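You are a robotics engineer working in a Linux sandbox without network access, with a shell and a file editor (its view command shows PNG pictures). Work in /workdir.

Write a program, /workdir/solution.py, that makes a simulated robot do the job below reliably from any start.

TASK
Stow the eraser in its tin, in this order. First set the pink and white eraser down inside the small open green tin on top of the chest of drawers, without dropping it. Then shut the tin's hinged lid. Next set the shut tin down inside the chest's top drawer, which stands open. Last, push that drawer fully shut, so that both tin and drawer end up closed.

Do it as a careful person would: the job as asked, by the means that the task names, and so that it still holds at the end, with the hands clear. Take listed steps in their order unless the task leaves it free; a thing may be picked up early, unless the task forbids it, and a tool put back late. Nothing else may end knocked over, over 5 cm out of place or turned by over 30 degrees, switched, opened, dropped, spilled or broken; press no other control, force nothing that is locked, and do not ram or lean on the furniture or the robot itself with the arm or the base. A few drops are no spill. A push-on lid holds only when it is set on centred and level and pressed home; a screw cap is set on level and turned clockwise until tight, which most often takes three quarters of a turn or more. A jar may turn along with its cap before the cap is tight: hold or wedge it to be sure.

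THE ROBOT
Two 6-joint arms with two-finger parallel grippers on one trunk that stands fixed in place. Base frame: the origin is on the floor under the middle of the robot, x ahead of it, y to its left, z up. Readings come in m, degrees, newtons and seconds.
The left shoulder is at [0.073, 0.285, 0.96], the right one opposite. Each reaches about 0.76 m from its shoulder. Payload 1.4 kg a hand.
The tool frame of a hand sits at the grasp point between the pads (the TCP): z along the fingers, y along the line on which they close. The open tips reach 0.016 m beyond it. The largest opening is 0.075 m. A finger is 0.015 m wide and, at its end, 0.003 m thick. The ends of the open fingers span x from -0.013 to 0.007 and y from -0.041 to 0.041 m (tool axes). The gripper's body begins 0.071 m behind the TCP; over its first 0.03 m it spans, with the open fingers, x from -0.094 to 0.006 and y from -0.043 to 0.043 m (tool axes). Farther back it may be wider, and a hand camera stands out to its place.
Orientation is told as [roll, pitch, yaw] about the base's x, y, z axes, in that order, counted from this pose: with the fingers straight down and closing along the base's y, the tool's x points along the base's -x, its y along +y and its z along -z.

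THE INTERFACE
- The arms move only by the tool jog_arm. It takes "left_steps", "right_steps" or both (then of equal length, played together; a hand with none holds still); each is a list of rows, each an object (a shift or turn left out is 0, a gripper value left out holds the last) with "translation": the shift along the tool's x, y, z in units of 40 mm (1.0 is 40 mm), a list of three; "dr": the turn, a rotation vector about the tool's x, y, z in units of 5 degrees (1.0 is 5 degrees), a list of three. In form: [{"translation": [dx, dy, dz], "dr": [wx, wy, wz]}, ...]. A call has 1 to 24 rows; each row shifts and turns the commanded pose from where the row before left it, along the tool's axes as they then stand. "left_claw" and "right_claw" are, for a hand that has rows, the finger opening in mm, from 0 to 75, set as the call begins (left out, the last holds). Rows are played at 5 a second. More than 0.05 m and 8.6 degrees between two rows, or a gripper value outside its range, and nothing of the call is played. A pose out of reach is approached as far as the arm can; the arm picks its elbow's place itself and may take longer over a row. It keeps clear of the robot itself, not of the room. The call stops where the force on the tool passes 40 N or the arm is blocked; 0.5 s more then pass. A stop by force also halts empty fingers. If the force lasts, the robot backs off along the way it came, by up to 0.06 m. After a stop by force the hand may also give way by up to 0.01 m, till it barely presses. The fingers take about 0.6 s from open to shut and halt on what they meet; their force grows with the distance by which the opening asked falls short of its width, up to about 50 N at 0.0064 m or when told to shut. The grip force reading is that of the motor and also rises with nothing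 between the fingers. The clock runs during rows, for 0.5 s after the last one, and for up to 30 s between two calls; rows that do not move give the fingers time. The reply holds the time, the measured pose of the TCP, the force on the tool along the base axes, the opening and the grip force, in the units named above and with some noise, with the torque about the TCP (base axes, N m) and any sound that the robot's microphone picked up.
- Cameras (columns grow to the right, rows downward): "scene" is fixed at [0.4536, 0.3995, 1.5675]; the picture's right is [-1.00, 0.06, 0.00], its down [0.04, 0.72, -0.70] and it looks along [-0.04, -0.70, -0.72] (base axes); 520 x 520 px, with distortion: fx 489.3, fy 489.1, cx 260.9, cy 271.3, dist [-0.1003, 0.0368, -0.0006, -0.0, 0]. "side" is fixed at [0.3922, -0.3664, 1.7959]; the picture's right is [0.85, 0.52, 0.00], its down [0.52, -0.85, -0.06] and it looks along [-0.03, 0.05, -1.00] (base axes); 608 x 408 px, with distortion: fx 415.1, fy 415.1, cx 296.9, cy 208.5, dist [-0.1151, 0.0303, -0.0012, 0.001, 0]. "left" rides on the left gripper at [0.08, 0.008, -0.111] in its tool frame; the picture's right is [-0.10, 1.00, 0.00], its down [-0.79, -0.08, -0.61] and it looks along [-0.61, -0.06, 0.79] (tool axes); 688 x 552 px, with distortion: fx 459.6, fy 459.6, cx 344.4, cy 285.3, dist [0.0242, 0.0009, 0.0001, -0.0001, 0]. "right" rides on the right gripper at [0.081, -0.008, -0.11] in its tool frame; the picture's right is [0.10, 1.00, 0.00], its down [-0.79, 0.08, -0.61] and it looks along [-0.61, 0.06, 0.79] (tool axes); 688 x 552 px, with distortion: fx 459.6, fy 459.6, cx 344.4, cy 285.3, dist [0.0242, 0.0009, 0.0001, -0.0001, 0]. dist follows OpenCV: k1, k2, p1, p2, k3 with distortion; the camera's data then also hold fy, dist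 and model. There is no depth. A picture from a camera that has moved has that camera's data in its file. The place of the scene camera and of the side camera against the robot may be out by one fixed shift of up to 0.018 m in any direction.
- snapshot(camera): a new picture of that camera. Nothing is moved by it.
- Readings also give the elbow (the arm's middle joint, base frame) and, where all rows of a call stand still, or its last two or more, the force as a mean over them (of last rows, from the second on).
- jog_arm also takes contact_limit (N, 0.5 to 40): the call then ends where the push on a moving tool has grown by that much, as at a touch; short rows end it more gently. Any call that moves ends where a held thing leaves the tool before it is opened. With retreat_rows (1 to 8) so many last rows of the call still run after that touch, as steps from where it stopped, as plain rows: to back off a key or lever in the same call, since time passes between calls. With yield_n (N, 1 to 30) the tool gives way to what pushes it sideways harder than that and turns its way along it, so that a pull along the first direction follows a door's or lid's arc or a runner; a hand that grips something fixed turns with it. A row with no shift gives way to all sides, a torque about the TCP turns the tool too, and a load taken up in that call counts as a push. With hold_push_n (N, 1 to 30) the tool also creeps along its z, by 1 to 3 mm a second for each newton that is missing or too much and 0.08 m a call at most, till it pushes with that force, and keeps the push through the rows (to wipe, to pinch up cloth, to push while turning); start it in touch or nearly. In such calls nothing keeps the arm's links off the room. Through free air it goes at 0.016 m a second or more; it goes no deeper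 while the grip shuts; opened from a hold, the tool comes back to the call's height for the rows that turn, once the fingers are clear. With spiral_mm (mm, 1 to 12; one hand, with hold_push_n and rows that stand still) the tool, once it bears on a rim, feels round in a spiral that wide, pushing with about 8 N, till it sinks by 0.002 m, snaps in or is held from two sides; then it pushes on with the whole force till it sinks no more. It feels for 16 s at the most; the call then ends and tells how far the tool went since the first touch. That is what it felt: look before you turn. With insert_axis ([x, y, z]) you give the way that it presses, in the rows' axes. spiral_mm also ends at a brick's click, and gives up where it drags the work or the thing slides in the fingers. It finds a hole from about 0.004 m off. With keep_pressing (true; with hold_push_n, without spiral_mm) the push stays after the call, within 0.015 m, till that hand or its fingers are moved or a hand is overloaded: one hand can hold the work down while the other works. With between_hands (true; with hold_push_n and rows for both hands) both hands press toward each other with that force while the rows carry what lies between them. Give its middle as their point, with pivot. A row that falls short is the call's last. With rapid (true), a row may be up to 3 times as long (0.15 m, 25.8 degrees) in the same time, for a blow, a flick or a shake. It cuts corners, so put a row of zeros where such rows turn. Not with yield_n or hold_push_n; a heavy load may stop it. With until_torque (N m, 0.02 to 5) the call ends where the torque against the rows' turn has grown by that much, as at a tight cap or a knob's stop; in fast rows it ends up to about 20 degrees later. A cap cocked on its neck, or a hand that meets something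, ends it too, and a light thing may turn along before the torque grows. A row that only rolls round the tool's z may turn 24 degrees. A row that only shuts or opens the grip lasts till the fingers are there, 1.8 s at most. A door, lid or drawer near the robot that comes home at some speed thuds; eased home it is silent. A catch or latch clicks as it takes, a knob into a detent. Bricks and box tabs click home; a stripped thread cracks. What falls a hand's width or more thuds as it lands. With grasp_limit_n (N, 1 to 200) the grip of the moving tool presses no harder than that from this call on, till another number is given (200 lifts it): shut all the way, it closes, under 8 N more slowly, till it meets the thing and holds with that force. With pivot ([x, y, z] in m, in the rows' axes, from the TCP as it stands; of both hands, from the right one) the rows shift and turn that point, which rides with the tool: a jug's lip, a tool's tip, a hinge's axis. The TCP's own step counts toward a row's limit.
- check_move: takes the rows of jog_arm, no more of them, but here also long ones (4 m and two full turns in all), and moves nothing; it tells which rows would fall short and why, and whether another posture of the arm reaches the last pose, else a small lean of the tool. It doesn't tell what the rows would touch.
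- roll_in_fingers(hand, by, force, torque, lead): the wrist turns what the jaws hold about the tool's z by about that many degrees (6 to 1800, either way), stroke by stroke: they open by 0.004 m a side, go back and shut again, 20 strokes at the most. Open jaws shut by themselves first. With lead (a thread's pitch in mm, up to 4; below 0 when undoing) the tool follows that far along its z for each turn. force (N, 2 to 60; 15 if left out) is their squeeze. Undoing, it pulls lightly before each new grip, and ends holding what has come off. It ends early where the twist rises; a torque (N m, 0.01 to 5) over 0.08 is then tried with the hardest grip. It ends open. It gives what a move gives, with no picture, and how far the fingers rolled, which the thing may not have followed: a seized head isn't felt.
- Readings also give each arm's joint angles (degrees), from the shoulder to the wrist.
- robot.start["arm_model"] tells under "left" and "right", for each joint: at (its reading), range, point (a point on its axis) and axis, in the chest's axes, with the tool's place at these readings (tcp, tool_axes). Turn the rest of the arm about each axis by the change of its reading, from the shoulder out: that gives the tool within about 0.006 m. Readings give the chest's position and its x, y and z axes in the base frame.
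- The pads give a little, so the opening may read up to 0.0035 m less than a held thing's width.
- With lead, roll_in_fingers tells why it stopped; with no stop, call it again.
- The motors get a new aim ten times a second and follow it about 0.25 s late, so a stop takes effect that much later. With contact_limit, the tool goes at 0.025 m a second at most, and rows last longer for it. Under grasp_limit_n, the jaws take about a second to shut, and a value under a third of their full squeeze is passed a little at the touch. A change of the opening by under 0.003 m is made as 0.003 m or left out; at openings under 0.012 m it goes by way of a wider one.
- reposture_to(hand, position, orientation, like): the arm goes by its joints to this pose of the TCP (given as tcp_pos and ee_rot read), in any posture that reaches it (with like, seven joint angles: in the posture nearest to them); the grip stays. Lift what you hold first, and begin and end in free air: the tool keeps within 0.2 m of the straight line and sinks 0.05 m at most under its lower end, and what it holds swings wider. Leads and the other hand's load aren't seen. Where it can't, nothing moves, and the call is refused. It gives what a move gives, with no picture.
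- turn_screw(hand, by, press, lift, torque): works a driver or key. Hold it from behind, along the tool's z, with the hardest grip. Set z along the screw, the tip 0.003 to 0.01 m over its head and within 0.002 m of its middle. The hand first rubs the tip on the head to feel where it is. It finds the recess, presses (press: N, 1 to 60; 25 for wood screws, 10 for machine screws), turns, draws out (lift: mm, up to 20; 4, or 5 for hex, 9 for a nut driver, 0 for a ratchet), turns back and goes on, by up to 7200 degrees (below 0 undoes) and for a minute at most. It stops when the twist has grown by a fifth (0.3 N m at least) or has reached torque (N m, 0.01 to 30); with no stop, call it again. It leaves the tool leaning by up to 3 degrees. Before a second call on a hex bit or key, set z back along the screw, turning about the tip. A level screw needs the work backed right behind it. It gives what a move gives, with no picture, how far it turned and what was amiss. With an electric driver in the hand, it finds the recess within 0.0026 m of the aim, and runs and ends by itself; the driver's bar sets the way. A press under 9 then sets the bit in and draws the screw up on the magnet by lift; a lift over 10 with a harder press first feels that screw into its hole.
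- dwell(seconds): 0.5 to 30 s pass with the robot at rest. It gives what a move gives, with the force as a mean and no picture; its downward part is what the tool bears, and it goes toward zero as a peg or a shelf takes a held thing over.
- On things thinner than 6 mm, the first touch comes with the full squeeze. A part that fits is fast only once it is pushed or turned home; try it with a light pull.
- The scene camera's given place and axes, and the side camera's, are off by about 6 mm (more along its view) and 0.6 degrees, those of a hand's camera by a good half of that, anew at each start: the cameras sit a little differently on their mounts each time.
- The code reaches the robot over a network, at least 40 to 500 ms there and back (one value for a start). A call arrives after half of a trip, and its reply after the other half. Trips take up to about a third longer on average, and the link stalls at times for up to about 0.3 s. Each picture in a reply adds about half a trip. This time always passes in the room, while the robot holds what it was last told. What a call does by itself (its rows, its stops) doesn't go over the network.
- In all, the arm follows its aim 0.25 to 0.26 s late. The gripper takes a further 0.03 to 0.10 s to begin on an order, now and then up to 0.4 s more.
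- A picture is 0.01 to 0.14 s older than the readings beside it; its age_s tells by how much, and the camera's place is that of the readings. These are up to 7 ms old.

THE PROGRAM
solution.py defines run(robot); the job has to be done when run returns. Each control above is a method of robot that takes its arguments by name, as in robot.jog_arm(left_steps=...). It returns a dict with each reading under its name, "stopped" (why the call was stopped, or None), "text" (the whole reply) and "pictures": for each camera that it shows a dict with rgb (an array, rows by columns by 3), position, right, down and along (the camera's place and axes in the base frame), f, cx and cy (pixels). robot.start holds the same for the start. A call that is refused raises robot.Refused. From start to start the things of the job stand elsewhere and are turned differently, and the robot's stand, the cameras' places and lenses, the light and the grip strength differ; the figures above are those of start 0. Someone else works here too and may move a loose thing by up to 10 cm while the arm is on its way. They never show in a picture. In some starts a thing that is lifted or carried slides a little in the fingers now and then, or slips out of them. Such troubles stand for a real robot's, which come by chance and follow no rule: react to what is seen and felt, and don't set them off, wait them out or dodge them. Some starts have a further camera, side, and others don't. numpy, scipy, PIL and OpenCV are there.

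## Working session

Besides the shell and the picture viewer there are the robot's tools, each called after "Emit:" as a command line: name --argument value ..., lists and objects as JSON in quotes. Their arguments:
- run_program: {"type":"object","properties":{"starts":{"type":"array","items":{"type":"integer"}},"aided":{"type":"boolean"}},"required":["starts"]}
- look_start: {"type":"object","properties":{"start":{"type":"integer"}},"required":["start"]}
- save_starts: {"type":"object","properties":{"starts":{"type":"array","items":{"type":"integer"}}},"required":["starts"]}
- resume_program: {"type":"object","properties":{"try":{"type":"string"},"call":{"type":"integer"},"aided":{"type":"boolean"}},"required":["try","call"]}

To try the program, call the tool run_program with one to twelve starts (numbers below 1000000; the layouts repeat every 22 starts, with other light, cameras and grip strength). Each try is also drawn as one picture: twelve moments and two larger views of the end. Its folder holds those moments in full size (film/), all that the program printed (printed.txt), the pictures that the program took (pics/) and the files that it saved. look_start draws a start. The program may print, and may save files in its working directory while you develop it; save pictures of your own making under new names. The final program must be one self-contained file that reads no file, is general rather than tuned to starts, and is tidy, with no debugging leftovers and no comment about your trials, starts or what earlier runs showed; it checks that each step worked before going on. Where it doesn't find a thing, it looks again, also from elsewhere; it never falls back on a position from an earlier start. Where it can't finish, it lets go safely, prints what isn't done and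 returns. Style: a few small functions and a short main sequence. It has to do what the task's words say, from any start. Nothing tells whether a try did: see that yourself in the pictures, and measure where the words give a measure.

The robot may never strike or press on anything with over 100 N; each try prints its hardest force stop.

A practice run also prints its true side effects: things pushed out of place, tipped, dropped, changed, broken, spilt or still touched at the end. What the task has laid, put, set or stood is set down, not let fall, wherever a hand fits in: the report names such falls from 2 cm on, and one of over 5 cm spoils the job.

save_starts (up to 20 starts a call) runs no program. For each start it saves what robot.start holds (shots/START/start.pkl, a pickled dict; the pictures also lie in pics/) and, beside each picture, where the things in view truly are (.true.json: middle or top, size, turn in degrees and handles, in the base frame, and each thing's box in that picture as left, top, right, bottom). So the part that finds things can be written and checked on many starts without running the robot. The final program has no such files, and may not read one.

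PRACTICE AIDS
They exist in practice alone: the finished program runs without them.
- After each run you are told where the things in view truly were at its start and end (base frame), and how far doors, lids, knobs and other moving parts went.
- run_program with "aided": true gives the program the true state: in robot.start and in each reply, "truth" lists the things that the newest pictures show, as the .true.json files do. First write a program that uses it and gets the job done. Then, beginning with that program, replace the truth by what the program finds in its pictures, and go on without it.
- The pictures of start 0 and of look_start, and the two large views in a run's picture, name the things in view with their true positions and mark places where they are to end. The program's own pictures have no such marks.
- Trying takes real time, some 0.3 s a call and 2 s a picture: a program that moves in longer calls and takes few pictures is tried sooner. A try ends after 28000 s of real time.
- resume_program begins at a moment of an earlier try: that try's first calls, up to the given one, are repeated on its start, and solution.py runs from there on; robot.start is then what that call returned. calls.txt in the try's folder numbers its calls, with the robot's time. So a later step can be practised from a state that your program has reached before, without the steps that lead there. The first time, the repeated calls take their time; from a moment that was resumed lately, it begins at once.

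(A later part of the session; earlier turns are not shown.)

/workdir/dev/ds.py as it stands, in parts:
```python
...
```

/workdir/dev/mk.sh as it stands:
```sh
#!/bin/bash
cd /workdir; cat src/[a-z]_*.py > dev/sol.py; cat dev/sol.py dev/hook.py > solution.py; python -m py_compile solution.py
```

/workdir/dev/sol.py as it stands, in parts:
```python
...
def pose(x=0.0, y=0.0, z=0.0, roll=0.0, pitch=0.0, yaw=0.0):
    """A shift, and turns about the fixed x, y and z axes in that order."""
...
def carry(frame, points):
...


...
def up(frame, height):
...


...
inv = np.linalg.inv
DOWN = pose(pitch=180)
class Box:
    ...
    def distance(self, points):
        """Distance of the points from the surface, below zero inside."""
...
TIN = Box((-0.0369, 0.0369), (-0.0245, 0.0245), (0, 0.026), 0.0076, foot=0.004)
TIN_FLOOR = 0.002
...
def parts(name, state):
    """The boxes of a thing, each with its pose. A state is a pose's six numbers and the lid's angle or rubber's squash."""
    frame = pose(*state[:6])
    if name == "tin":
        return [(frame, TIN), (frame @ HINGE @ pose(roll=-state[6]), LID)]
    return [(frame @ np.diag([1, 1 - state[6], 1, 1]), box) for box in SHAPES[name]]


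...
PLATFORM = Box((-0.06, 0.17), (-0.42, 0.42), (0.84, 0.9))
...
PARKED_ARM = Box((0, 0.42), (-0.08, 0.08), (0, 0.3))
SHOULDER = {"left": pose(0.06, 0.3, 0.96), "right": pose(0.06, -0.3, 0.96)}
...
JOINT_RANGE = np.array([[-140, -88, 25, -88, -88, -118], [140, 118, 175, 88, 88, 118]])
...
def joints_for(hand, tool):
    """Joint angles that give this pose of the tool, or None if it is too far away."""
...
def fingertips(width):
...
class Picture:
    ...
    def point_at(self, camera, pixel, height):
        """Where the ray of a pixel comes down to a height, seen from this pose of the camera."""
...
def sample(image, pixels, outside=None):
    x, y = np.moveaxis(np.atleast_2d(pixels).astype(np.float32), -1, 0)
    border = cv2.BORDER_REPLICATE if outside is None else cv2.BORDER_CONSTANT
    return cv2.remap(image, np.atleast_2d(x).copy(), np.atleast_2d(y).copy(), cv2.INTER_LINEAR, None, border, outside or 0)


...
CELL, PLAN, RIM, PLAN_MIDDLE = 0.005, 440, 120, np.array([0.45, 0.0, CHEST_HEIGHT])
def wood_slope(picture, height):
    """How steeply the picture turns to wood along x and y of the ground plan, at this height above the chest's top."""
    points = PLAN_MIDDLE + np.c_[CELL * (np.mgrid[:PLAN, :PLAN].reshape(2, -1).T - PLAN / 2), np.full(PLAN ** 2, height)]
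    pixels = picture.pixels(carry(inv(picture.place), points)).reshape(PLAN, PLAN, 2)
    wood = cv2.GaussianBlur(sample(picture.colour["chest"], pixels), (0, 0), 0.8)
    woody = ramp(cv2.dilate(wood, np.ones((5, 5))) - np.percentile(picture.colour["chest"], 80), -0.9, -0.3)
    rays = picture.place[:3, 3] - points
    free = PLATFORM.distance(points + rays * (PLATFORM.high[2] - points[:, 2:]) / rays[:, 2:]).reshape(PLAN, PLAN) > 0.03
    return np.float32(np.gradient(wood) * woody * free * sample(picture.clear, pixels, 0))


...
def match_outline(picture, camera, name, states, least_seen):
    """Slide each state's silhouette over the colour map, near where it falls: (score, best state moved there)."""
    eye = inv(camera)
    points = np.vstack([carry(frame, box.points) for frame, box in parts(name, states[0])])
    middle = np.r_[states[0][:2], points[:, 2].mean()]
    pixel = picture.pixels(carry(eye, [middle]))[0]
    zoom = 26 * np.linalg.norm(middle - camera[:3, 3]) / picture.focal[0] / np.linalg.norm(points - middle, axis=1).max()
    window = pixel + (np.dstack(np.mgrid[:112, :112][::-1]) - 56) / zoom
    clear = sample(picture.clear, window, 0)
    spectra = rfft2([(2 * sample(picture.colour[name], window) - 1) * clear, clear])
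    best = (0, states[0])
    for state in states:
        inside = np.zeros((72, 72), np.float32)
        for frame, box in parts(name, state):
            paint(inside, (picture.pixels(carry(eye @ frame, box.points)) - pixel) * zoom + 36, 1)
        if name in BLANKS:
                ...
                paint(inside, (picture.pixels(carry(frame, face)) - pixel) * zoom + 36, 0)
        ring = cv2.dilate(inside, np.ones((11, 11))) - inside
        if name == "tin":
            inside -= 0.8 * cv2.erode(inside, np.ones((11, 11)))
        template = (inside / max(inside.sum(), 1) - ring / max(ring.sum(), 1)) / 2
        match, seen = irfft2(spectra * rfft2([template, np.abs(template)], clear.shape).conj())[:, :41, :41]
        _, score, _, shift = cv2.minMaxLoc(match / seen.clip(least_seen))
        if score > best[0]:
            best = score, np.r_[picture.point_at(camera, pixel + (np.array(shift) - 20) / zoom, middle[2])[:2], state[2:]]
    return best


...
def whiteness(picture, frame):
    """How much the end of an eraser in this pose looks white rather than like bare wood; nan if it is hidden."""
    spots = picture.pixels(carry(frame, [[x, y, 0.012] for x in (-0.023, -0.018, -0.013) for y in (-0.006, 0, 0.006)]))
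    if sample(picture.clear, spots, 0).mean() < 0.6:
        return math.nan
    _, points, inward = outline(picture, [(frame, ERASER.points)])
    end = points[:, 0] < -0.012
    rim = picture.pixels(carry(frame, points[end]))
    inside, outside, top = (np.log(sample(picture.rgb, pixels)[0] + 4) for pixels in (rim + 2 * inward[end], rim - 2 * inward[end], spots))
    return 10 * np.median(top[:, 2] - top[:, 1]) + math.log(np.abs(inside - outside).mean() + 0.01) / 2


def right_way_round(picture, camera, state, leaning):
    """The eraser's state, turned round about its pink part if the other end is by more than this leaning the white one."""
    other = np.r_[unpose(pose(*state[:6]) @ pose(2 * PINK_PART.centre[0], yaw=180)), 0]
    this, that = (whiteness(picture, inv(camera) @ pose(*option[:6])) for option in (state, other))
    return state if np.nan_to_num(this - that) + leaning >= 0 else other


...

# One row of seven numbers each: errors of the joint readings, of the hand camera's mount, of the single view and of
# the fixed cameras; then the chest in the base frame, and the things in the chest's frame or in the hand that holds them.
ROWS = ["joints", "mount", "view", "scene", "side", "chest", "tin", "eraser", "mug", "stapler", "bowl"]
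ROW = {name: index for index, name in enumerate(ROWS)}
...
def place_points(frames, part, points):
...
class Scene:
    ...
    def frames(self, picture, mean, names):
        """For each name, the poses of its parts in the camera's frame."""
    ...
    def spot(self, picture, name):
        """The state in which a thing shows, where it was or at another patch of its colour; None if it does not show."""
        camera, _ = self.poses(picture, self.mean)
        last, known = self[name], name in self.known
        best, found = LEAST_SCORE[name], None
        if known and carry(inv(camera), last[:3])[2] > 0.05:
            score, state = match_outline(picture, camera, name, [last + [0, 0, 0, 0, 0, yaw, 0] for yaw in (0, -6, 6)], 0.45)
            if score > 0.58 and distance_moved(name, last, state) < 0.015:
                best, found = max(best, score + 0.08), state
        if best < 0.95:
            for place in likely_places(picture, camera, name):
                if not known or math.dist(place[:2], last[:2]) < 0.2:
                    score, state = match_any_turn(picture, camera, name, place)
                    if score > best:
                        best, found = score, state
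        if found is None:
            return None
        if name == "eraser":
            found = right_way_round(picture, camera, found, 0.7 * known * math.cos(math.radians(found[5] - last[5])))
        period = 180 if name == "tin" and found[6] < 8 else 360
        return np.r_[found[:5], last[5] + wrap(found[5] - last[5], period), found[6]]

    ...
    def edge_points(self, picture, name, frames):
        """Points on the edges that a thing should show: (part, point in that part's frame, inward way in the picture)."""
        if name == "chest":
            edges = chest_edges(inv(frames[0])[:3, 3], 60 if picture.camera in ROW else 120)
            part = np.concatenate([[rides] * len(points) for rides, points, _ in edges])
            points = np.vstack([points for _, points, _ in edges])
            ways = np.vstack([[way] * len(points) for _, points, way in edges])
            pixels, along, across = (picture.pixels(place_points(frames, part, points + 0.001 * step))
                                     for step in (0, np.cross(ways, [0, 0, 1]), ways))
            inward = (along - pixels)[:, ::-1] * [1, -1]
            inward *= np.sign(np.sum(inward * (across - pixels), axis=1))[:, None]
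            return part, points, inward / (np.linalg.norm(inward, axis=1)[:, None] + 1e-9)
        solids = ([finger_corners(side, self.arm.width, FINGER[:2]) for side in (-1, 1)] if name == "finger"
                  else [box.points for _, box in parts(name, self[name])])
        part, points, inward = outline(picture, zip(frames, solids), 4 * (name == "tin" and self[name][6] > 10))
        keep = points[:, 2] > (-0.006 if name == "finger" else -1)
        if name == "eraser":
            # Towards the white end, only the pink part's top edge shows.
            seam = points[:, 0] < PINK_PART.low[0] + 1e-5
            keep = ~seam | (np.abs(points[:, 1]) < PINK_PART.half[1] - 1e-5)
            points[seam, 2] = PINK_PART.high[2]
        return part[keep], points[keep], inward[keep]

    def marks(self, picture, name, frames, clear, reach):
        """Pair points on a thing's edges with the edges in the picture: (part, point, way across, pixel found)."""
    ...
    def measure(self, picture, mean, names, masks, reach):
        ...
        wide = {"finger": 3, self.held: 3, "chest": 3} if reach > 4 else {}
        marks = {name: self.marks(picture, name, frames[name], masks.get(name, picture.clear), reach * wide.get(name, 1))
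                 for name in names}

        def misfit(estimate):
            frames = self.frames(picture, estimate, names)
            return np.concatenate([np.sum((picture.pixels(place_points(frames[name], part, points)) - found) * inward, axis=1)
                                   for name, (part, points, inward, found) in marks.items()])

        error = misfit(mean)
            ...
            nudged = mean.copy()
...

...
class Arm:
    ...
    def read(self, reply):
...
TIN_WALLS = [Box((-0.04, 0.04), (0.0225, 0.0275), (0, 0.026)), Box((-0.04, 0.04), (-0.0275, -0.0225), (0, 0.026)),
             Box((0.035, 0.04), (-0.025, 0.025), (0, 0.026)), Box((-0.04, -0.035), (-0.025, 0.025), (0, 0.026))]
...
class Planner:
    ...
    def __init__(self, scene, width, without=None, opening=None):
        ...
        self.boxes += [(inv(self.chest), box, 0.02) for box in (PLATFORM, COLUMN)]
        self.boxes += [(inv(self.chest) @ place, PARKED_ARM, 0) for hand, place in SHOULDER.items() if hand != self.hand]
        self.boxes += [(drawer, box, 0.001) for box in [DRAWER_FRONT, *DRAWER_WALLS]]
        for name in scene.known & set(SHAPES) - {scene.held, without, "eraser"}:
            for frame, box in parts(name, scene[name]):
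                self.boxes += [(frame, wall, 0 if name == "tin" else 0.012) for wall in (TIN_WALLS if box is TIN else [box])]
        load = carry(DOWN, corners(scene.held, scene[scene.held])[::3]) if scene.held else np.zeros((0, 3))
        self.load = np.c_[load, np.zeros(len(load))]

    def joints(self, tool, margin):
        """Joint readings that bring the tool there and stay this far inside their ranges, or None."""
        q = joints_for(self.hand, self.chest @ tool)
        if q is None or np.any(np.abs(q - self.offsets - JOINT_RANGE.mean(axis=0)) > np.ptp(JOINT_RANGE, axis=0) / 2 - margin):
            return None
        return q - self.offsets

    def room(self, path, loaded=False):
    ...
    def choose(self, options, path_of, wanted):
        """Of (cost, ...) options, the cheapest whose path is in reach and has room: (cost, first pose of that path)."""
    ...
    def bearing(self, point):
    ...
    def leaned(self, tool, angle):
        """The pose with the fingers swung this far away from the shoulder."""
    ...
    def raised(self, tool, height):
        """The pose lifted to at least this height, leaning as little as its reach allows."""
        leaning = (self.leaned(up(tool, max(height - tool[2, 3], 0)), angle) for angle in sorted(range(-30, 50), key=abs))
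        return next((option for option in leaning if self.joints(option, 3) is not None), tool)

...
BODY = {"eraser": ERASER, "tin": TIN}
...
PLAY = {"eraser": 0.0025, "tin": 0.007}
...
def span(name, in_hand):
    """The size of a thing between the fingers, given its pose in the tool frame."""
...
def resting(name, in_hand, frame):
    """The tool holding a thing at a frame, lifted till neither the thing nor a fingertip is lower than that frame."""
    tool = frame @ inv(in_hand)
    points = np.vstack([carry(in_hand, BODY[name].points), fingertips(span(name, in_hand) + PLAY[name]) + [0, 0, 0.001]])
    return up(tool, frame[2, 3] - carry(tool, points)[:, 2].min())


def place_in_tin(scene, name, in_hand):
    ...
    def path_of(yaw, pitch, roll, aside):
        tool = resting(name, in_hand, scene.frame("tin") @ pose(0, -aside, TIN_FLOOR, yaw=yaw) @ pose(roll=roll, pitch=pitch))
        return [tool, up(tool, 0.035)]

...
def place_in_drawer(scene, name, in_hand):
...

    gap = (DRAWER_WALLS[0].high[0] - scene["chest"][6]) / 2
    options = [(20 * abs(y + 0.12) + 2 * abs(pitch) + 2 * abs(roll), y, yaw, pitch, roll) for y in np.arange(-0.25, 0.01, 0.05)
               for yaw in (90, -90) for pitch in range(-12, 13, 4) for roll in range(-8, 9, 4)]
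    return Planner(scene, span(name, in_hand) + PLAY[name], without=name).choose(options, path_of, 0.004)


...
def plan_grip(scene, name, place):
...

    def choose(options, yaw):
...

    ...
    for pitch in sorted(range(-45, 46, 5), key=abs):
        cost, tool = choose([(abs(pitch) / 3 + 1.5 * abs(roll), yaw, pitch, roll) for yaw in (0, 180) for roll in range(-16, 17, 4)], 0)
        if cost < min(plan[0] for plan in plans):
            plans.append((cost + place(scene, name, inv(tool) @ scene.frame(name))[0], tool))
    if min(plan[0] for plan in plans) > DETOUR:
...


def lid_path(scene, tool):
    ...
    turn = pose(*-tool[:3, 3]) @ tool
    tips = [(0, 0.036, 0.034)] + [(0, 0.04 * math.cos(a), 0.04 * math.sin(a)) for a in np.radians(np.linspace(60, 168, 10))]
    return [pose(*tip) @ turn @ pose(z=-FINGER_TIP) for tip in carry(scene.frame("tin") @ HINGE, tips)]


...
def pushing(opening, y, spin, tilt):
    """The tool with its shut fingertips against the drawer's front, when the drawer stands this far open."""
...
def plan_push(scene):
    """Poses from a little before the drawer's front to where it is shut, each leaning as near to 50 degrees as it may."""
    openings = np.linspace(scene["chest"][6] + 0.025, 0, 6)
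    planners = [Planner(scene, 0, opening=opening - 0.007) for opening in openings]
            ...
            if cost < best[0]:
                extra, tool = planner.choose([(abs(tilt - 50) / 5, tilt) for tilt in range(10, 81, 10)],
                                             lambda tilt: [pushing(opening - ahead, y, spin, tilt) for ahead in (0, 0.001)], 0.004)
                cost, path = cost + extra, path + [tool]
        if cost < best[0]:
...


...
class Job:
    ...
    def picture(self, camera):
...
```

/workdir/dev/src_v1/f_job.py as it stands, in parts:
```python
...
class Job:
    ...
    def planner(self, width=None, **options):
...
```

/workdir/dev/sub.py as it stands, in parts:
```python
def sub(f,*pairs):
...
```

```bash
cd /workdir; cat src/g_*.py
```

```text
# ---------------------------------------------------------------- looking, picking up and setting down

HOVER = 0.13
SIDES = (0, 70, -70, 35, -35, 90, -90, 0, 60, -60, 20, -20)
SEARCH = list(itertools.product((-0.05, 0.13, 0.31), (-0.27, -0.09, 0.09, 0.27)))


def feasible(plan, what):
    """The pose of a plan, if there is one."""
    if plan[1] is None:
        raise Trouble(f"the arm finds no way {what}")
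    return plan[1]


class Job:
    """The robot, what it knows, and the moves that the steps share."""

    def __init__(self, robot):
        self.robot, self.scene, self.arm = robot, Scene(), None
        self.fixed = [camera for camera in ("scene", "side") if camera in robot.start["pictures"]]
        self.newest = {camera: Picture(camera, robot.start["pictures"][camera]) for camera in self.fixed}
        self.good_views, self.held_width = 0, 0

    def picture(self, camera):
        self.newest[camera] = Picture(camera, self.robot.snapshot(camera=camera)["pictures"][camera])
        return self.newest[camera]

    def survey(self):
        """Look through the fixed cameras; tells what they show unmoved."""
        steady, moved = set(), set()
        for camera in self.fixed:
            self.scene.update(self.picture(camera))
            steady, moved = steady | self.scene.steady, moved | self.scene.seen - self.scene.steady
        return steady - moved

    def look(self):
        """Look through the hand's camera. Until the arm's errors are known, the fixed cameras vouch for the things."""
        for _ in range(3):
            picture = self.picture(self.arm.hand)
            trusted = self.survey() if self.good_views < 2 else set()
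            if self.good_views >= 2 or "tin" in trusted:
                break
        self.scene.update(picture, trusted)
        self.good_views += "tin" in self.scene.steady

    def move(self, waypoints, speed, touching=False):
        """Follow the waypoints, and make sure that nothing was in the way and that nothing was lost."""
        scene, stopped = self.scene, self.arm.follow(waypoints, speed, touching)
        if scene.held and self.arm.width < self.held_width - 0.008:
            name = scene.held
            scene.leave(floor_under(scene.tool()[:3, 3]))
            raise Trouble(f"the {name} slipped out of the fingers")
        if stopped and not touching:
            raise Trouble(stopped)

    def travel(self, goal):
        """Go to a pose by a free route, or as near to it in lean as the reach allows."""
        planner = Planner(self.scene, self.arm.width)
        self.move(planner.route(self.arm.q, planner.raised(goal, -1)), 0.1 if self.scene.held else 0.15)

    def slide(self, *goals, speed=0.05, touching=False):
        """Move the tool straight from goal to goal."""
        planner = Planner(self.scene, self.arm.width)
        self.move([q for a, b in zip((planner.tool, *goals), goals) for q in planner.straight(a, b)], speed, touching)

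    def press(self, start, way):
        """Push along a way from this pose in small steps, until the tool lags behind and gets no further."""
        for depth in np.arange(0, 0.03, 0.005):
            goal, before = pose(*depth * np.array(way)) @ start, self.scene.tool()
            self.slide(goal, speed=0.015, touching=True)
            after = self.scene.tool()
            if (after - before)[:3, 3] @ way < 0.002 and (goal - after)[:3, 3] @ way > 0.007:
                return

    def rise(self, height=0.06):
        """Take the hand straight up to this height, if it is lower."""
        planner = Planner(self.scene, self.arm.width)
        if planner.tool[2, 3] < height - 0.01:
            self.slide(planner.raised(planner.tool, height), speed=0.08)

    def look_at(self, point, side=0, height=HOVER):
        """Look down on a point, the hand turned about this far from the way the arm points; tells what was seen."""
        def path_of(extra, back, lean):
            tool = planner.leaned(pose(*point, height, yaw=planner.bearing(point) + side + extra) @ pose(-back) @ DOWN, lean)
            return [pose(*tool[:2, 2] * height / tool[2, 2]) @ tool]

        planner, point = Planner(self.scene, self.arm.width), np.array(point[:2])
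        options = [(abs(extra) / 3 + 200 * abs(back) + abs(lean), extra, back, lean) for extra in range(-60, 61, 20)
                   for back in (-0.03, 0, 0.03, 0.07, 0.1) for lean in range(-18, 50, 6)]
        view = planner.choose(options, path_of, 0.01)[1]
        if view is None:
            return set()
        self.travel(view)
        self.look()
        return self.scene.seen

    def find(self, name, views=1):
        """Look at a thing from one side after another, or search for it, until enough pictures agree on its place."""
        scene, misses = self.scene, 0
        search = itertools.cycle(sorted(SEARCH, key=lambda point: math.dist(point, scene.tool()[:2, 3])))
        for side in SIDES:
            if name in (self.look_at(scene[name], side) if name in scene.known else self.look_at(next(search))):
                views -= name in scene.steady
                if views == 0:
                    return
            else:
                misses += 1
                if misses % 5 == 0:
                    scene.known.discard(name)
                self.survey()
        raise Trouble(f"the {name} is not to be seen")

    def approach(self, plan, heights, landmark):
        """Come down in stages over the planned pose, looking and planning anew at each until the plan stays the same."""
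        goal = plan()
        for height in heights:
            for _ in range(3):
                self.travel(up(goal, height))
                self.look()
                if landmark not in self.scene.seen and landmark not in self.survey():
                    raise Trouble(f"the {landmark} is not where it was")
                last, goal = goal, plan()
                shift, turn = np.linalg.norm(step_between(last, goal), axis=1)
                if shift < 0.006 and turn < 7:
                    break
            else:
                raise Trouble(f"the {landmark} does not keep still")
        return goal

    def pick_up(self, name, place):
        """Grip a thing in a way that suits its place, and lift it a little."""
        def plan():
            tool = feasible(plan_grip(scene, name, place), f"to grip the {name}")
            arm.grip(open_width(name, inv(tool) @ scene.frame(name)))
            return tool

        scene, arm = self.scene, self.arm
        goal = self.approach(plan, (0.07, 0.035), name)
        self.slide(up(goal, 0.008), speed=0.04)
        self.slide(goal, speed=0.03)
        arm.grip(0, grasp_limit_n=20)
        if not -0.005 < arm.width - span(name, inv(goal) @ scene.frame(name)) < 0.009:
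            arm.grip(open_width(name, inv(goal) @ scene.frame(name)))
            raise Trouble(f"the fingers missed the {name}")
        scene.take(name)
        self.held_width = arm.width
        self.slide(up(goal, 0.025), touching=True)
        gripped = scene[name].copy()
        self.look()
        if name not in scene.seen or distance_moved(name, gripped, scene[name]) > 0.012:
            self.slide(up(goal, 0.012), speed=0.02, touching=True)
            self.release(floor_under(goal[:3, 3]))
            raise Trouble(f"the {name} slid in the fingers")

    def release(self, floor):
        name = self.scene.held
        self.arm.grip(max(self.held_width + 0.001, span(name, DOWN @ self.scene.frame(name))) + PLAY[name])
        self.scene.leave(floor)

    def plan_place(self, place):
        return place(self.scene, self.scene.held, DOWN @ self.scene.frame(self.scene.held))

    def set_down(self, place, heights, landmark):
        """Lower the held thing until it rests in its place, let go, lift the fingers off it and look at it."""
        scene, name = self.scene, self.scene.held
        goal = self.approach(lambda: feasible(self.plan_place(place), f"to set the {name} down"), heights, landmark)
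        floor = carry(goal @ DOWN, corners(name, scene[name]))[:, 2].min()
        self.slide(up(goal, 0.025), speed=0.04)
        self.slide(up(goal, -0.002), speed=0.02, touching=True)
        if scene.tool()[2, 3] > goal[2, 3] + 0.007:
            raise Trouble(f"the {name} met something before its place")
        self.release(floor)
        self.slide(up(goal, 0.035), speed=0.04)
        self.rise(min(floor + 0.167, 0.07))
        self.look()

    def put_aside(self):
        self.set_down(place_on_top, (0.035,), self.scene.held)


# ---------------------------------------------------------------- the steps; each tells whether it finds its work done

def choose_arm(robot, scene):
    """The arm that is nearer to the things; the other one swings aside."""
    places = carry(scene.frame("chest"), [scene[name][:3] if name in scene.known else (0.1, 0, 0) for name in TRACKED])
    near, far = sorted(SHOULDER, key=lambda hand: np.linalg.norm(places - SHOULDER[hand][:3, 3], axis=1).max())
    idle = Arm(robot, far)
    if idle.q[0] * idle.tool[1, 3] < 0 or abs(idle.tool[1, 3]) < 0.25:
        idle.follow([idle.q * [0, 1, 1, 1, 1, 0]])
    return Arm(robot, near)


def get_ready(job):
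    """Find the chest, learn the arm's errors on the tin, see what stands behind it, and check the chest at its corner."""
    scene = job.scene
    yaws = scene["chest"][5] + np.arange(-6, 7) if job.good_views else range(-75, 76)
    chest = find_chest(job.newest.values(), yaws)
    agreed = np.all(np.abs(chest - scene["chest"]) < [0.015, 0.015, 1, 1, 1, 2.5, 0.012])
    if agreed and job.good_views >= 3 and "finger" in scene.known:
        return True
    scene.restart(chest)
    job.good_views = 0
    job.survey()
    job.arm = scene.arm = job.arm or choose_arm(job.robot, scene)
    job.find("tin", views=3)
    for x, y in ((0.33, 0.25), (0.02, 0.36)):
        job.look_at((x, math.copysign(y, scene["tin"][1])), height=0.24)
    job.survey()
    return False


def eraser_in_tin(scene):
    inside = carry(inv(scene.frame("tin")), corners("eraser", scene["eraser"]))
    return np.all(np.abs(inside[:, :2]) < TIN.half[:2] + 0.003)


def stow_eraser(job):
    scene = job.scene
    if not scene.held:
        job.arm.grip(0.046)
        if not {"eraser", "tin"} <= scene.steady:
            job.find("eraser")
        if eraser_in_tin(scene):
            return "tin" in scene.seen
        job.pick_up("eraser", place_in_tin)
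    elif "tin" not in scene.steady:
        job.find("tin")
    if job.plan_place(place_in_tin)[1] is None:
        job.put_aside()
    else:
        job.set_down(place_in_tin, (0.07, 0.04), "tin")
    return False


def shut_lid(job):
    scene = job.scene
    if scene["tin"][6] < 10:
        job.arm.grip(0.071)
        job.find("tin", views=2)
        if scene["tin"][6] < 4:
            return True
    job.arm.grip(0)
    goal = job.approach(lambda: feasible(plan_lid(scene), "behind the lid"), (0.045,), "tin")
    path = lid_path(scene, goal)
    job.slide(path[0])
    job.slide(*path[1:-2], speed=0.04, touching=True)
    job.slide(*path[-2:], speed=0.012, touching=True)
    job.press(up(path[-1], -0.005), (0, 0, -1))
    scene.reset("tin", np.r_[scene["tin"][:6], 0], [0.003, 0.003, 0, 0, 0, 3, 10])
    scene.shut_away.add("eraser")
    job.rise(0.09)
    return False


def stow_tin(job):
    scene = job.scene
    if not scene.held:
        if "tin" not in scene.seen:
            job.find("tin")
        if scene["tin"][2] < DRAWER_FLOOR / 2:
            return True
        job.pick_up("tin", place_in_drawer)
    if job.plan_place(place_in_drawer)[1] is None:
        job.put_aside()
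    else:
        job.set_down(place_in_drawer, (0.17, 0.14), "chest")
    return False


def shut_drawer(job):
    """Push the front in with the fingertips until it gives no further; where they then stand tells if it is shut."""
    scene = job.scene
    job.arm.grip(0)
    path = feasible(plan_push(scene), "to push the drawer")
    job.travel(path[0])
    job.slide(*path[1:-1], pose(-0.005) @ path[-1], speed=0.04, touching=True)
    job.press(path[-1], (1, 0, 0))
    left_open = drawer_face(0) - carry(scene.tool(), fingertips(0))[:, 0].max()
    scene["chest"][6] = max(left_open, 0)
    job.slide(pose(-0.04) @ scene.tool())
    job.rise(0.05)
    return abs(left_open) < 0.007


# ---------------------------------------------------------------- main sequence

STEPS = [(get_ready, "find the things"), (stow_eraser, "set the eraser down in the tin"), (shut_lid, "shut the lid"),
         (stow_tin, "set the tin down in the drawer"), (shut_drawer, "push the drawer shut")]


def see_through(job, step, rounds=8):
    """Repeat a step until it finds its work done; after trouble, draw back and look round first."""
    upset = False
    for _ in range(rounds):
        try:
            if upset and job.arm:
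                job.rise()
                job.survey()
            upset = False
            if step(job):
                return True
        except (Trouble, job.robot.Refused, ValueError, cv2.error) as trouble:
            print("Trying again:", trouble)
            upset = True
    return False


def let_go(job):
    """Set down what the hand holds and draw back."""
    if job.scene.held:
        job.put_aside()
    if job.arm:
        job.rise(HOVER)
    return True


def run(robot):
    job = Job(robot)
    for index, (step, _) in enumerate(STEPS):
        if not see_through(job, step):
            see_through(job, let_go, rounds=3)
            print("Not done:", ", ".join(words for _, words in STEPS[index:]))
            return
    print("Done: the eraser is in the shut tin, and the tin in the shut drawer.")
```

```bash
cd /workdir; cat dev/sub.py; cp -r src dev/src_023; cat > /tmp/ed.py <<'EOF'
import sys; sys.path.insert(0,'/workdir/dev')
from sub import sub
import os; os.chdir('/workdir')
sub('src/a_geom.py',
 ('''"""The boxes of a thing, each with its pose. A state is a pose's six numbers and the lid's angle or rubber's squash."""''',
  '''"""The boxes of a thing, each with its pose. A state is a pose's six numbers and a lid's angle or a squash."""'''))
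sub('src/b_vision.py',
 ('''    x, y = np.moveaxis(np.atleast_2d(pixels).astype(np.float32), -1, 0)
    border = cv2.BORDER_REPLICATE if outside is None else cv2.BORDER_CONSTANT
    return cv2.remap(image, np.atleast_2d(x).copy(), np.atleast_2d(y).copy(), cv2.INTER_LINEAR, None, border, outside or 0)
''','''    x, y = (np.atleast_2d(values).copy() for values in np.moveaxis(np.float32(np.atleast_2d(pixels)), -1, 0))
    border = cv2.BORDER_REPLICATE if outside is None else cv2.BORDER_CONSTANT
    return cv2.remap(image, x, y, cv2.INTER_LINEAR, None, border, outside or 0)
'''),
 ('''    points = PLAN_MIDDLE + np.c_[CELL * (np.mgrid[:PLAN, :PLAN].reshape(2, -1).T - PLAN / 2), np.full(PLAN ** 2, height)]
''','''    cells = np.mgrid[:PLAN, :PLAN].reshape(2, -1).T - PLAN / 2
    points = PLAN_MIDDLE + np.c_[CELL * cells, np.full(len(cells), height)]
'''),
 ('''    free = PLATFORM.distance(points + rays * (PLATFORM.high[2] - points[:, 2:]) / rays[:, 2:]).reshape(PLAN, PLAN) > 0.03
''','''    crossing = points + rays * (PLATFORM.high[2] - points[:, 2:]) / rays[:, 2:]
    free = PLATFORM.distance(crossing).reshape(PLAN, PLAN) > 0.03
'''))
sub('src/c_match.py',
 ('''    zoom = 26 * np.linalg.norm(middle - camera[:3, 3]) / picture.focal[0] / np.linalg.norm(points - middle, axis=1).max()
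''','''    radius = np.linalg.norm(points - middle, axis=1).max()
    zoom = 26 * np.linalg.norm(middle - camera[:3, 3]) / picture.focal[0] / radius
'''),
 ('''            best = score, np.r_[picture.point_at(camera, pixel + (np.array(shift) - 20) / zoom, middle[2])[:2], state[2:]]
''','''            place = picture.point_at(camera, pixel + (np.array(shift) - 20) / zoom, middle[2])
            best = score, np.r_[place[:2], state[2:]]
'''),
 ('''    inside, outside, top = (np.log(sample(picture.rgb, pixels)[0] + 4) for pixels in (rim + 2 * inward[end], rim - 2 * inward[end], spots))
''','''    inside, outside, top = (np.log(sample(picture.rgb, pixels)[0] + 4)
                            for pixels in (rim + 2 * inward[end], rim - 2 * inward[end], spots))
'''),
 ('''"""The eraser's state, turned round about its pink part if the other end is by more than this leaning the white one."""''',
  '''"""The eraser's state, turned round about its pink part if the other end looks whiter by more than the leaning."""'''))
sub('src/d_scene.py',
 ('''# One row of seven numbers each: errors of the joint readings, of the hand camera's mount, of the single view and of
# the fixed cameras; then the chest in the base frame, and the things in the chest's frame or in the hand that holds them.
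''','''# One row of seven numbers each: errors of the joint readings, of the hand camera's mount, of the single view and of
# the fixed cameras; then the chest in the base frame, and each thing in the chest's frame or in the hand that holds it.
'''),
 ('''"""The state in which a thing shows, where it was or at another patch of its colour; None if it does not show."""''',
  '''"""The state in which a thing shows, where it was or at another patch of its colour; None if it does not."""'''),
 ('''            score, state = match_outline(picture, camera, name, [last + [0, 0, 0, 0, 0, yaw, 0] for yaw in (0, -6, 6)], 0.45)
''','''            nearby = [last + [0, 0, 0, 0, 0, yaw, 0] for yaw in (0, -6, 6)]
            score, state = match_outline(picture, camera, name, nearby, 0.45)
'''),
 ('''"""Points on the edges that a thing should show: (part, point in that part's frame, inward way in the picture)."""''',
  '''"""Points on the edges that a thing should show: (part, point in its frame, inward way in the picture)."""'''),
 ('''        marks = {name: self.marks(picture, name, frames[name], masks.get(name, picture.clear), reach * wide.get(name, 1))
                 for name in names}
''','''        marks = {name: self.marks(picture, name, frames[name], masks.get(name, picture.clear),
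                                  reach * wide.get(name, 1)) for name in names}
'''),
 ('''            frames = self.frames(picture, estimate, names)
            return np.concatenate([np.sum((picture.pixels(place_points(frames[name], part, points)) - found) * inward, axis=1)
                                   for name, (part, points, inward, found) in marks.items()])
''','''            frames = self.frames(picture, estimate, names)
            return np.vstack([(picture.pixels(place_points(frames[name], part, points)) - found) * inward
                              for name, (part, points, inward, found) in marks.items()]).sum(axis=1)
'''))
sub('src/e_arm.py',
 ('''        self.boxes += [(inv(self.chest) @ place, PARKED_ARM, 0) for hand, place in SHOULDER.items() if hand != self.hand]
''','''        self.boxes += [(inv(self.chest) @ SHOULDER[hand], PARKED_ARM, 0) for hand in SHOULDER if hand != self.hand]
'''),
 ('''            for frame, box in parts(name, scene[name]):
                self.boxes += [(frame, wall, 0 if name == "tin" else 0.012) for wall in (TIN_WALLS if box is TIN else [box])]
''','''            margin = 0 if name == "tin" else 0.012
            for frame, box in parts(name, scene[name]):
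                self.boxes += [(frame, wall, margin) for wall in (TIN_WALLS if box is TIN else [box])]
'''),
 ('''        q = joints_for(self.hand, self.chest @ tool)
        if q is None or np.any(np.abs(q - self.offsets - JOINT_RANGE.mean(axis=0)) > np.ptp(JOINT_RANGE, axis=0) / 2 - margin):
            return None
        return q - self.offsets
''','''        q, (low, high) = joints_for(self.hand, self.chest @ tool), JOINT_RANGE + self.offsets
        if q is None or np.any((q < low + margin) | (q > high - margin)):
            return None
        return q - self.offsets
'''),
 ('''        leaning = (self.leaned(up(tool, max(height - tool[2, 3], 0)), angle) for angle in sorted(range(-30, 50), key=abs))
''','''        lifted = up(tool, max(height - tool[2, 3], 0))
        leaning = (self.leaned(lifted, angle) for angle in sorted(range(-30, 50), key=abs))
'''))
sub('src/f_plans.py',
 ('''    points = np.vstack([carry(in_hand, BODY[name].points), fingertips(span(name, in_hand) + PLAY[name]) + [0, 0, 0.001]])
    return up(tool, frame[2, 3] - carry(tool, points)[:, 2].min())
''','''    tips = fingertips(span(name, in_hand) + PLAY[name]) + [0, 0, 0.001]
    points = np.vstack([carry(in_hand, BODY[name].points), tips])
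    return up(tool, frame[2, 3] - carry(tool, points)[:, 2].min())
'''),
 ('''        tool = resting(name, in_hand, scene.frame("tin") @ pose(0, -aside, TIN_FLOOR, yaw=yaw) @ pose(roll=roll, pitch=pitch))
''','''        floor = scene.frame("tin") @ pose(0, -aside, TIN_FLOOR, yaw=yaw)
        tool = resting(name, in_hand, floor @ pose(roll=roll, pitch=pitch))
'''),
 ('''    options = [(20 * abs(y + 0.12) + 2 * abs(pitch) + 2 * abs(roll), y, yaw, pitch, roll) for y in np.arange(-0.25, 0.01, 0.05)
               for yaw in (90, -90) for pitch in range(-12, 13, 4) for roll in range(-8, 9, 4)]
''','''    options = [(20 * abs(y + 0.12) + 2 * abs(pitch) + 2 * abs(roll), y, yaw, pitch, roll)
               for y in np.arange(-0.25, 0.01, 0.05) for yaw in (90, -90)
               for pitch in range(-12, 13, 4) for roll in range(-8, 9, 4)]
'''),
 ('''        cost, tool = choose([(abs(pitch) / 3 + 1.5 * abs(roll), yaw, pitch, roll) for yaw in (0, 180) for roll in range(-16, 17, 4)], 0)
''','''        cost, tool = choose([(abs(pitch) / 3 + 1.5 * abs(roll), yaw, pitch, roll)
                             for yaw in (0, 180) for roll in range(-16, 17, 4)], 0)
'''),
 ('''    tips = [(0, 0.036, 0.034)] + [(0, 0.04 * math.cos(a), 0.04 * math.sin(a)) for a in np.radians(np.linspace(60, 168, 10))]
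''','''    arc = np.radians(np.linspace(60, 168, 10))
    tips = [(0, 0.036, 0.034)] + [(0, 0.04 * math.cos(angle), 0.04 * math.sin(angle)) for angle in arc]
'''),
 ('''    """Poses from a little before the drawer's front to where it is shut, each leaning as near to 50 degrees as it may."""
    openings''','''    """Poses from a little before the drawer's front to where it is shut, each leaning about 50 degrees if it may."""
    def path_of(opening, *details):
        return [pushing(opening - ahead, *details) for ahead in (0, 0.001)]

    openings'''),
 ('''                extra, tool = planner.choose([(abs(tilt - 50) / 5, tilt) for tilt in range(10, 81, 10)],
                                             lambda tilt: [pushing(opening - ahead, y, spin, tilt) for ahead in (0, 0.001)], 0.004)
''','''                options = [(abs(tilt - 50) / 5, opening, y, spin, tilt) for tilt in range(10, 81, 10)]
                extra, tool = planner.choose(options, path_of, 0.004)
'''))
sub('src/g_job.py',
 ('''            tool = planner.leaned(pose(*point, height, yaw=planner.bearing(point) + side + extra) @ pose(-back) @ DOWN, lean)
''','''            above = pose(*point, height, yaw=planner.bearing(point) + side + extra)
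            tool = planner.leaned(above @ pose(-back) @ DOWN, lean)
'''),
 ('''"""Come down in stages over the planned pose, looking and planning anew at each until the plan stays the same."""''',
  '''"""Come down in stages over the planned pose, looking and planning anew at each until the plan holds."""'''),
 ('''"""Find the chest, learn the arm's errors on the tin, see what stands behind it, and check the chest at its corner."""''',
  '''"""Find the chest, learn the arm's errors on the tin, see what stands behind it, and check the chest's corner."""'''))
EOF
python /tmp/ed.py; bash dev/mk.sh; awk 'length>120 {print FILENAME": "FNR": "length}' src/*.py; wc dev/sol.py
cat > /tmp/unused.py <<'EOF'
import ast,re,collections
s=open('/workdir/dev/sol.py').read()
t=ast.parse(s)
names=collections.Counter(re.findall(r'[A-Za-z_]\w*',s))
defs=set()
for n in ast.walk(t):
    if isinstance(n,(ast.FunctionDef,ast.ClassDef)): defs.add(n.name)
    elif isinstance(n,ast.Name) and isinstance(n.ctx,ast.Store): defs.add(n.id)
    elif isinstance(n,ast.Attribute) and isinstance(n.ctx,ast.Store): defs.add(n.attr)
    elif isinstance(n,ast.alias): defs.add((n.asname or n.name).split('.')[0])
loads={n.id for n in ast.walk(t) if isinstance(n,ast.Name) and isinstance(n.ctx,ast.Load)}|{n.attr for n in ast.walk(t) if isinstance(n,ast.Attribute) and isinstance(n.ctx,ast.Load)}
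print(sorted(d for d in defs if d not in loads))
for f in ast.walk(t):
    if isinstance(f,ast.FunctionDef):
        used={n.id for n in ast.walk(f) if isinstance(n,ast.Name) and isinstance(n.ctx,ast.Load)}
        for a in f.args.args:
            if a.arg not in used: print(f.name,a.arg)
        for n in ast.walk(f):
            if isinstance(n,ast.Name) and isinstance(n.ctx,ast.Store) and n.id not in used and n.id!='_': print('local',f.name,n.id)
EOF
python /tmp/unused.py
```

```text
def sub(f,*pairs):
    s=open('/workdir/src/'+f).read()
    for a,b in pairs:
        assert s.count(a)==1,(f,a,s.count(a));s=s.replace(a,b)
    open('/workdir/src/'+f,'w').write(s)
src/a_geom.py: 121: 123
src/b_vision.py: 58: 123
src/b_vision.py: 85: 121
src/b_vision.py: 90: 121
src/c_match.py: 22: 121
src/c_match.py: 43: 122
src/c_match.py: 66: 139
src/c_match.py: 71: 123
src/d_scene.py: 6: 122
src/d_scene.py: 117: 121
src/d_scene.py: 122: 125
src/d_scene.py: 162: 122
src/d_scene.py: 198: 121
src/d_scene.py: 203: 126
src/e_arm.py: 105: 121
src/e_arm.py: 109: 125
src/e_arm.py: 116: 127
src/e_arm.py: 161: 122
src/f_plans.py: 24: 121
src/f_plans.py: 31: 126
src/f_plans.py: 46: 127
src/f_plans.py: 90: 136
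src/f_plans.py: 104: 124
src/f_plans.py: 132: 122
src/f_plans.py: 141: 131
src/g_job.py: 86: 125
src/g_job.py: 116: 121
src/g_job.py: 196: 122
 1349  8532 68293 dev/sol.py
['_', '__getitem__', '__init__']Traceback (most recent call last):
  File "/tmp/ed.py", line 4, in <module>
    sub('src/a_geom.py',
    ~~~^^^^^^^^^^^^^^^^^
     ('''"""The boxes of a thing, each with its pose. A state is a pose's six numbers and the lid's angle or rubber's squash."""''',
     ^^^^^^^^^^^^^^^^^^^^^^^^^^^^^^^^^^^^^^^^^^^^^^^^^^^^^^^^^^^^^^^^^^^^^^^^^^^^^^^^^^^^^^^^^^^^^^^^^^^^^^^^^^^^^^^^^^^^^^^^^^^^^^^
      '''"""The boxes of a thing, each with its pose. A state is a pose's six numbers and a lid's angle or a squash."""'''))
      ^^^^^^^^^^^^^^^^^^^^^^^^^^^^^^^^^^^^^^^^^^^^^^^^^^^^^^^^^^^^^^^^^^^^^^^^^^^^^^^^^^^^^^^^^^^^^^^^^^^^^^^^^^^^^^^^^^^^^^
  File "/workdir/dev/sub.py", line 2, in sub
    s=open('/workdir/src/'+f).read()
      ~~~~^^^^^^^^^^^^^^^^^^^
FileNotFoundError: [Errno 2] No such file or directory: '/workdir/src/src/a_geom.py'
```

```bash
cd /workdir; cat dev/mock.py; nproc; cat dev/lay.py | head -40
```

```text
"""Kinematic stand-in: exercises the planning and the step logic without pictures."""
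import sys,time,traceback; sys.path.insert(0,'dev')
import ds,sol; from sol import *
np.set_printoptions(precision=0,suppress=True,linewidth=200)
class Rb:
    class Refused(Exception):pass
    def __init__(s,d):
        s.start=d;s.T={h:pose(*d[h+'_tcp_pos'],*d[h+'_ee_rot'])@DOWN for h in SHOULDER};s.w={h:.075 for h in SHOULDER};s.rows=0;s.ev=[];s.minroom=1
    def jog_arm(s,**k):
        h='left' if 'left_steps' in k else 'right';S=s.job.scene;r={'stopped':None}
        for row in k[h+'_steps']:
            st=pose(*np.array(row.get('translation',[0,0,0]))*.04);v=np.array(row.get('dr',[0.,0,0]))*5;st[:3,:3]=cv2.Rodrigues(np.radians(v))[0]
            if np.linalg.norm(st[:3,3])>.05 or np.linalg.norm(v)>8.6:s.ev.append('LONGROW')
            s.T[h]=s.T[h]@st;s.rows+=1
        T=s.T[h];s.w[h]=k[h+'_claw']/1e3
        if 'grasp_limit_n' in k:
            t=inv(S.frame('chest'))@T;n=min(('tin','eraser') if not S.shut_away else ('tin',),key=lambda n:np.linalg.norm(S[n][:3]-t[:3,3]));s.hw=span(n,inv(t)@S.frame(n));s.ev.append(f'{n[0]}{unpose(inv(S.frame(n))@t@DOWN)[3:]}')
        if k[h+'_claw']==0 and (S.held or 'grasp_limit_n' in k):s.w[h]=s.hw
        if S.held and k[h+'_claw']>0:s.ev.append(f'>{unpose(S.tool()@DOWN@S.frame(S.held))[:5]*[100,100,100,1,1]}')
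        if s.job.arm and S.shut_away and not S.held and S['tin'][2]<-.1 and k[h+'_claw']==0:
            x=carry(inv(S.frame('chest'))@T,fingertips(0))
            if x[:,2].min()<-.05 and x[:,0].max()>drawer_face(0):T=S.frame('chest')@pose(drawer_face(0)-x[:,0].max())@inv(S.frame('chest'))@T;s.push=unpose(inv(S.frame('chest'))@T@DOWN)*[100,100,100,1,1,1]
        u=unpose(T@DOWN);r.update({h+'_tcp_pos':u[:3],h+'_ee_rot':u[3:],h+'_gripper_width':s.w[h],h+'_ft_force':[0,0,0]});return r
def fake(self):
    S=self.scene;S.known.add('finger');S.seen={'tin','eraser','chest'};S.steady={'tin','eraser','chest'};self.robot.looks+=1;return S.steady
Job.look=Job.survey=fake;Arm.FRICTION=np.zeros(6)
def go(s,move=None,seed=0):
    d,T=ds.load(s);H,R=ds.chestframe(T);org=H+R@[.182,0,.8];yaw=np.degrees(np.arctan2(R[1,0],R[0,0]));rb=Rb(d);rb.looks=0;rb.push=''
    job=rb.job=Job(rb);S=job.scene;S.restart(np.r_[org,0,0,yaw,.17]);job.good_views=3;sol.find_chest=lambda *a:S['chest'];job.arm=S.arm=Arm(rb,'left' if yaw>10 else 'right')
    for n,k in(('tin','mint tin'),('eraser','eraser')):S.reset(n,np.r_[((T[k]['centre']-org)@R)[:2],0,0,0,T[k]['yaw']-yaw,105*(n=='tin')],[])
    S.reset('mug',[.356,-.282,0,0,0,210,0],[]);S.reset('stapler',[.342,-.12,0,0,0,10,0],[]);S.reset('bowl',[.088,.315,0,0,0,10,0],[])
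    if move:
        g=np.random.default_rng(seed+100*s);o=S[move].copy()
        for _ in range(99):
            a=g.uniform(0,7);S[move][:]=o+[*g.uniform(.06,.1)*np.array([np.cos(a),np.sin(a)]),0,0,0,g.uniform(-15,15),0];p=S[move][:2]
            if .03<p[0] and -.37<p[1]<-.1 and all(math.dist(p,S[n][:2])>.085 for n in SHAPES if n!=move):break
    t=time.time();msgs=[];sol.print=lambda *a:msgs.append(' '.join(map(str,a)).replace('Trying again: ',''));J=sol.Job;sol.Job=lambda r:job
    try:
        for pt in((.33,-.25),(.02,-.36)):job.look_at(pt,height=.24);rb.ev.append(f'v{unpose(S.tool()@DOWN)[[0,1,4]]*[100,100,1]}')
        sol.run(rb)
    except Exception:msgs.append(traceback.format_exc()[-500:])
    sol.Job=J
    print(s,f'{move} {p*100}' if move else '',f'{time.time()-t:.0f}s {rb.rows/5:.0f}s L{rb.looks}',*rb.ev,'push',rb.push,[m[:45] if 'File' not in m else m for m in dict.fromkeys(msgs) if not m.startswith('Done')] or '',flush=True)
if __name__=='__main__':
    for s in eval(sys.argv[1]):go(s,*sys.argv[2:3],*map(int,sys.argv[3:]))
2
from ds import *
for s in range(22):
    d,T=load(s);H,R=chestframe(T)
    f=lambda p:(np.array(p)-H)@R
    er=T['eraser'];ti=T['mint tin'];cy=round(np.degrees(np.arctan2(R[1,0],R[0,0])))
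    print(s,'yaw',cy,'H',H[:2].round(2),'rb',f(BASE['right'])[:2].round(2),'lb',f(BASE['left'])[:2].round(2),'tin',f(ti['centre'])[:2].round(3),ti['yaw']-cy,'er',f(er['centre'])[:2].round(3),er['yaw']-cy, 'dR %.2f %.2f dL %.2f %.2f'%tuple(np.linalg.norm(np.array(o['centre'])[:2]-BASE[h][:2]) for h in('right','left') for o in(ti,er)),'d %.3f'%np.linalg.norm(np.array(er['centre'])[:2]-ti['centre'][:2]), T['top chest drawer']['now'])
```

```bash
cd /workdir; sed -i "s#sub('src/#sub('#" /tmp/ed.py; python /tmp/ed.py; bash dev/mk.sh; awk 'length>120 {print FILENAME": "FNR": "length}' src/*.py; python /tmp/unused.py
export OMP_NUM_THREADS=1 OPENBLAS_NUM_THREADS=1
(python dev/mock.py '[0,1,2,3,4,5,6,7,8,9,10]' > /tmp/m1.txt 2>&1 &  python dev/mock.py '[11,12,13,14,15,16,17,18,19,20,21]' > /tmp/m2.txt 2>&1; wait); cat /tmp/m1.txt /tmp/m2.txt | cut -c1-330; cd dev; python lay.py 2>&1 | cut -c1-200
```

```text
['_', '__getitem__', '__init__']
0  9s 82s L17 v[ 22. -27. -24.] v[ -3. -36. -12.] e[ -0. -15. 180.] >[ 20. -19.   0.  -4.   0.] t[ 0. -5. -0.] >[ -6. -10. -15.  -0.  -0.] push [ -0.  -0.  -6. -46.  23. 110.] 
1  12s 85s L17 v[ 11. -26. -42.] v[ -6. -34. -18.] e[ -0. -30.   0.] >[  5. -21.   0.  -4.  -0.] t[ -0.   0. 180.] >[ -6. -10. -15.   0.   0.] push [ -0.  -0.  -6. -50.   0.  90.] 
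2  9s 79s L17 v[ 19. -26. -30.] v[ -3. -35. -12.] e[ -0. -15. 180.] >[ 15. -21.   0.  -4.   0.] t[-0.  0. -0.] >[ -6. -10. -15.   0.   0.] push [ -0.  -0.  -6. -46.  23. 110.] 
3  11s 82s L17 v[ 20. -29. -30.] v[ -0. -37.  -6.] e[ -0.   0. 180.] >[  8. -20.   0.   4.  -0.] t[   0.   -0. -180.] >[ -6. -10. -15.   0.  -0.] push [ -0.  -0.  -6. -50.   0.  90.] 
4  13s 86s L17 v[ 19. -28. -30.] v[ -3. -36. -12.] e[  0. -15.   0.] >[ 17. -11.   0.   4.  -0.] t[ -0. -15.   0.] >[ -6. -10. -15.   0.   0.] push [ -0.   0.  -6. -50.   0.  90.] 
5  15s 82s L17 v[ 22. -25. -24.] v[ -0. -35.  -6.] e[ 0.  0. -0.] >[  3. -26.   0.  -4.  -0.] t[-0. -0.  0.] >[ -6.  -5. -15.   0.  -0.] push [ -0.   6.  -6. -46.  23. 110.] 
6  11s 82s L17 v[ 16. -27. -36.] v[ -3. -36. -12.] e[-0. -5.  0.] >[ 14. -20.   0.  -4.   0.] t[ -0.  -5. 180.] >[ -6. -10. -15.  -0.  -0.] push [ -0.   0.  -6. -50.  -0.  90.] 
7  13s 81s L17 v[ 11. -26. -42.] v[ -6. -34. -18.] e[ -0. -30. 180.] >[  3. -20.   0.  -4.  -0.] t[0. 0. 0.] >[ -6. -10. -15.  -0.  -0.] push [ -0.   0.  -6. -50.  -0.  90.] 
8  10s 88s L17 v[ 11. -26. -42.] v[ -6. -34. -18.] e[  0. -20.  -0.] >[  4. -11.   0.  -4.   0.] t[  0.  -5. 180.] >[ -6. -10. -15.   0.  -0.] push [ -0.  -0.  -6. -50.   0.  90.] 
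9  13s 81s L17 v[ 22. -27. -24.] v[ -3. -36. -12.] e[-0. -0.  0.] >[  7. -14.   0.   4.  -0.] t[  0.   0. 180.] >[ -6. -10. -15.   0.  -0.] push [ -0.   0.  -6. -46.  23. 110.] 
10  9s 79s L17 v[ 11. -26. -42.] v[ -6. -34. -18.] e[   0.  -10. -180.] >[  6. -17.   0.  -4.   0.] t[  0. -10.  -0.] >[ -6. -10. -15.  -0.   0.] push [ -0.  -0.  -6. -50.   0.  90.] 
11  8s 82s L17 v[ 19. -26. -30.] v[ -3. -35. -12.] e[ 0.  0. -0.] >[ 15. -12.   0.  -4.   0.] t[ -0.  -0. 180.] >[ -6. -10. -15.   0.  -0.] push [ -0.  -0.  -6. -46.  23. 110.] 
12  7s 89s L17 v[ 16. -27. -36.] v[ -3. -36. -12.] e[ 12.  -5. 179.] >[ 11. -14.   0.   8.  -0.] t[-0.  0. -0.] >[ -6. -10. -15.   0.   0.] push [ -0.  -0.  -6. -50.   0.  90.] 
13  20s 96s L17 v[ 16. -25. -36.] v[ -3. -34. -12.] e[ -0. -10. 180.] >[ 16. -19.   0.   4.  -0.] t[  -0.   -5. -180.] >[ -6. -10. -15.   0.   0.] push [ -0.  -0.  -6. -46.  23. 110.] 
14  9s 6s L9 v[ 16.  -5. -48.] v[ -6. -11. -48.] push  ['the arm finds no way to grip the eraser', 'Not done: set the eraser down in the tin, shu']
15  13s 90s L17 v[ 11. -26. -42.] v[ -6. -34. -18.] e[ 0. -5. -0.] >[  3. -15.   0.  -4.  -0.] t[   0.    0. -180.] >[ -6. -10. -15.   0.   0.] push [ -0.   0.  -6. -50.  -0.  90.] 
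16  14s 83s L17 v[ 22. -27. -24.] v[ -3. -36. -12.] e[  0. -25.  -0.] >[ 14. -16.   0.   4.   0.] t[-0.  0.  0.] >[ -6. -10. -15.  -0.  -0.] push [ -0.   0.  -6. -46.  23. 110.] 
17  13s 79s L17 v[ 11. -26. -42.] v[ -6. -34. -18.] e[  0. -10. 180.] >[  6. -13.   0.  -4.   0.] t[  0. -10.  -0.] >[ -6. -10. -15.  -0.  -0.] push [ -0.  -0.  -6. -50.   0.  90.] 
18  16s 85s L17 v[ 19. -26. -30.] v[ -3. -35. -12.] e[  0.   0. 180.] >[  7. -19.   0.  -4.  -0.] t[-0.  0.  0.] >[ -6. -10. -15.   0.  -0.] push [ -0.  -0.  -6. -46.  23. 110.] 
19  23s 89s L17 v[ 22. -27. -24.] v[ -3. -36. -12.] e[   0.   10. -180.] >[  8. -18.   0.   4.  -0.] t[ -0.  -0. 180.] >[ -6. -10. -15.   0.  -0.] push [ -0.  -0.  -6. -46.  23. 110.] 
20  15s 80s L17 v[ 16. -26. -36.] v[ -3. -35. -12.] e[ 0. -5.  0.] >[ 11. -18.   0.   0.   5.] t[-0.  0. -0.] >[ -6. -10. -15.  -0.  -0.] push [ -0.  -0.  -6. -50.   0.  90.] 
21  6s 6s L9 v[ 13.   2. -48.] v[ -6.  -8. -48.] push  ['the arm finds no way to grip the eraser', 'Not done: set the eraser down in the tin, shu']
Traceback (most recent call last):
  File "/workdir/dev/lay.py", line 3, in <module>
    d,T=load(s);H,R=chestframe(T)
        ~~~~^^^
  File "/workdir/dev/ds.py", line 8, in load
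    return pickle.load(open(f'shots/{s}/start.pkl','rb')),T
                       ~~~~^^^^^^^^^^^^^^^^^^^^^^^^^^^^^
FileNotFoundError: [Errno 2] No such file or directory: 'shots/0/start.pkl'
```

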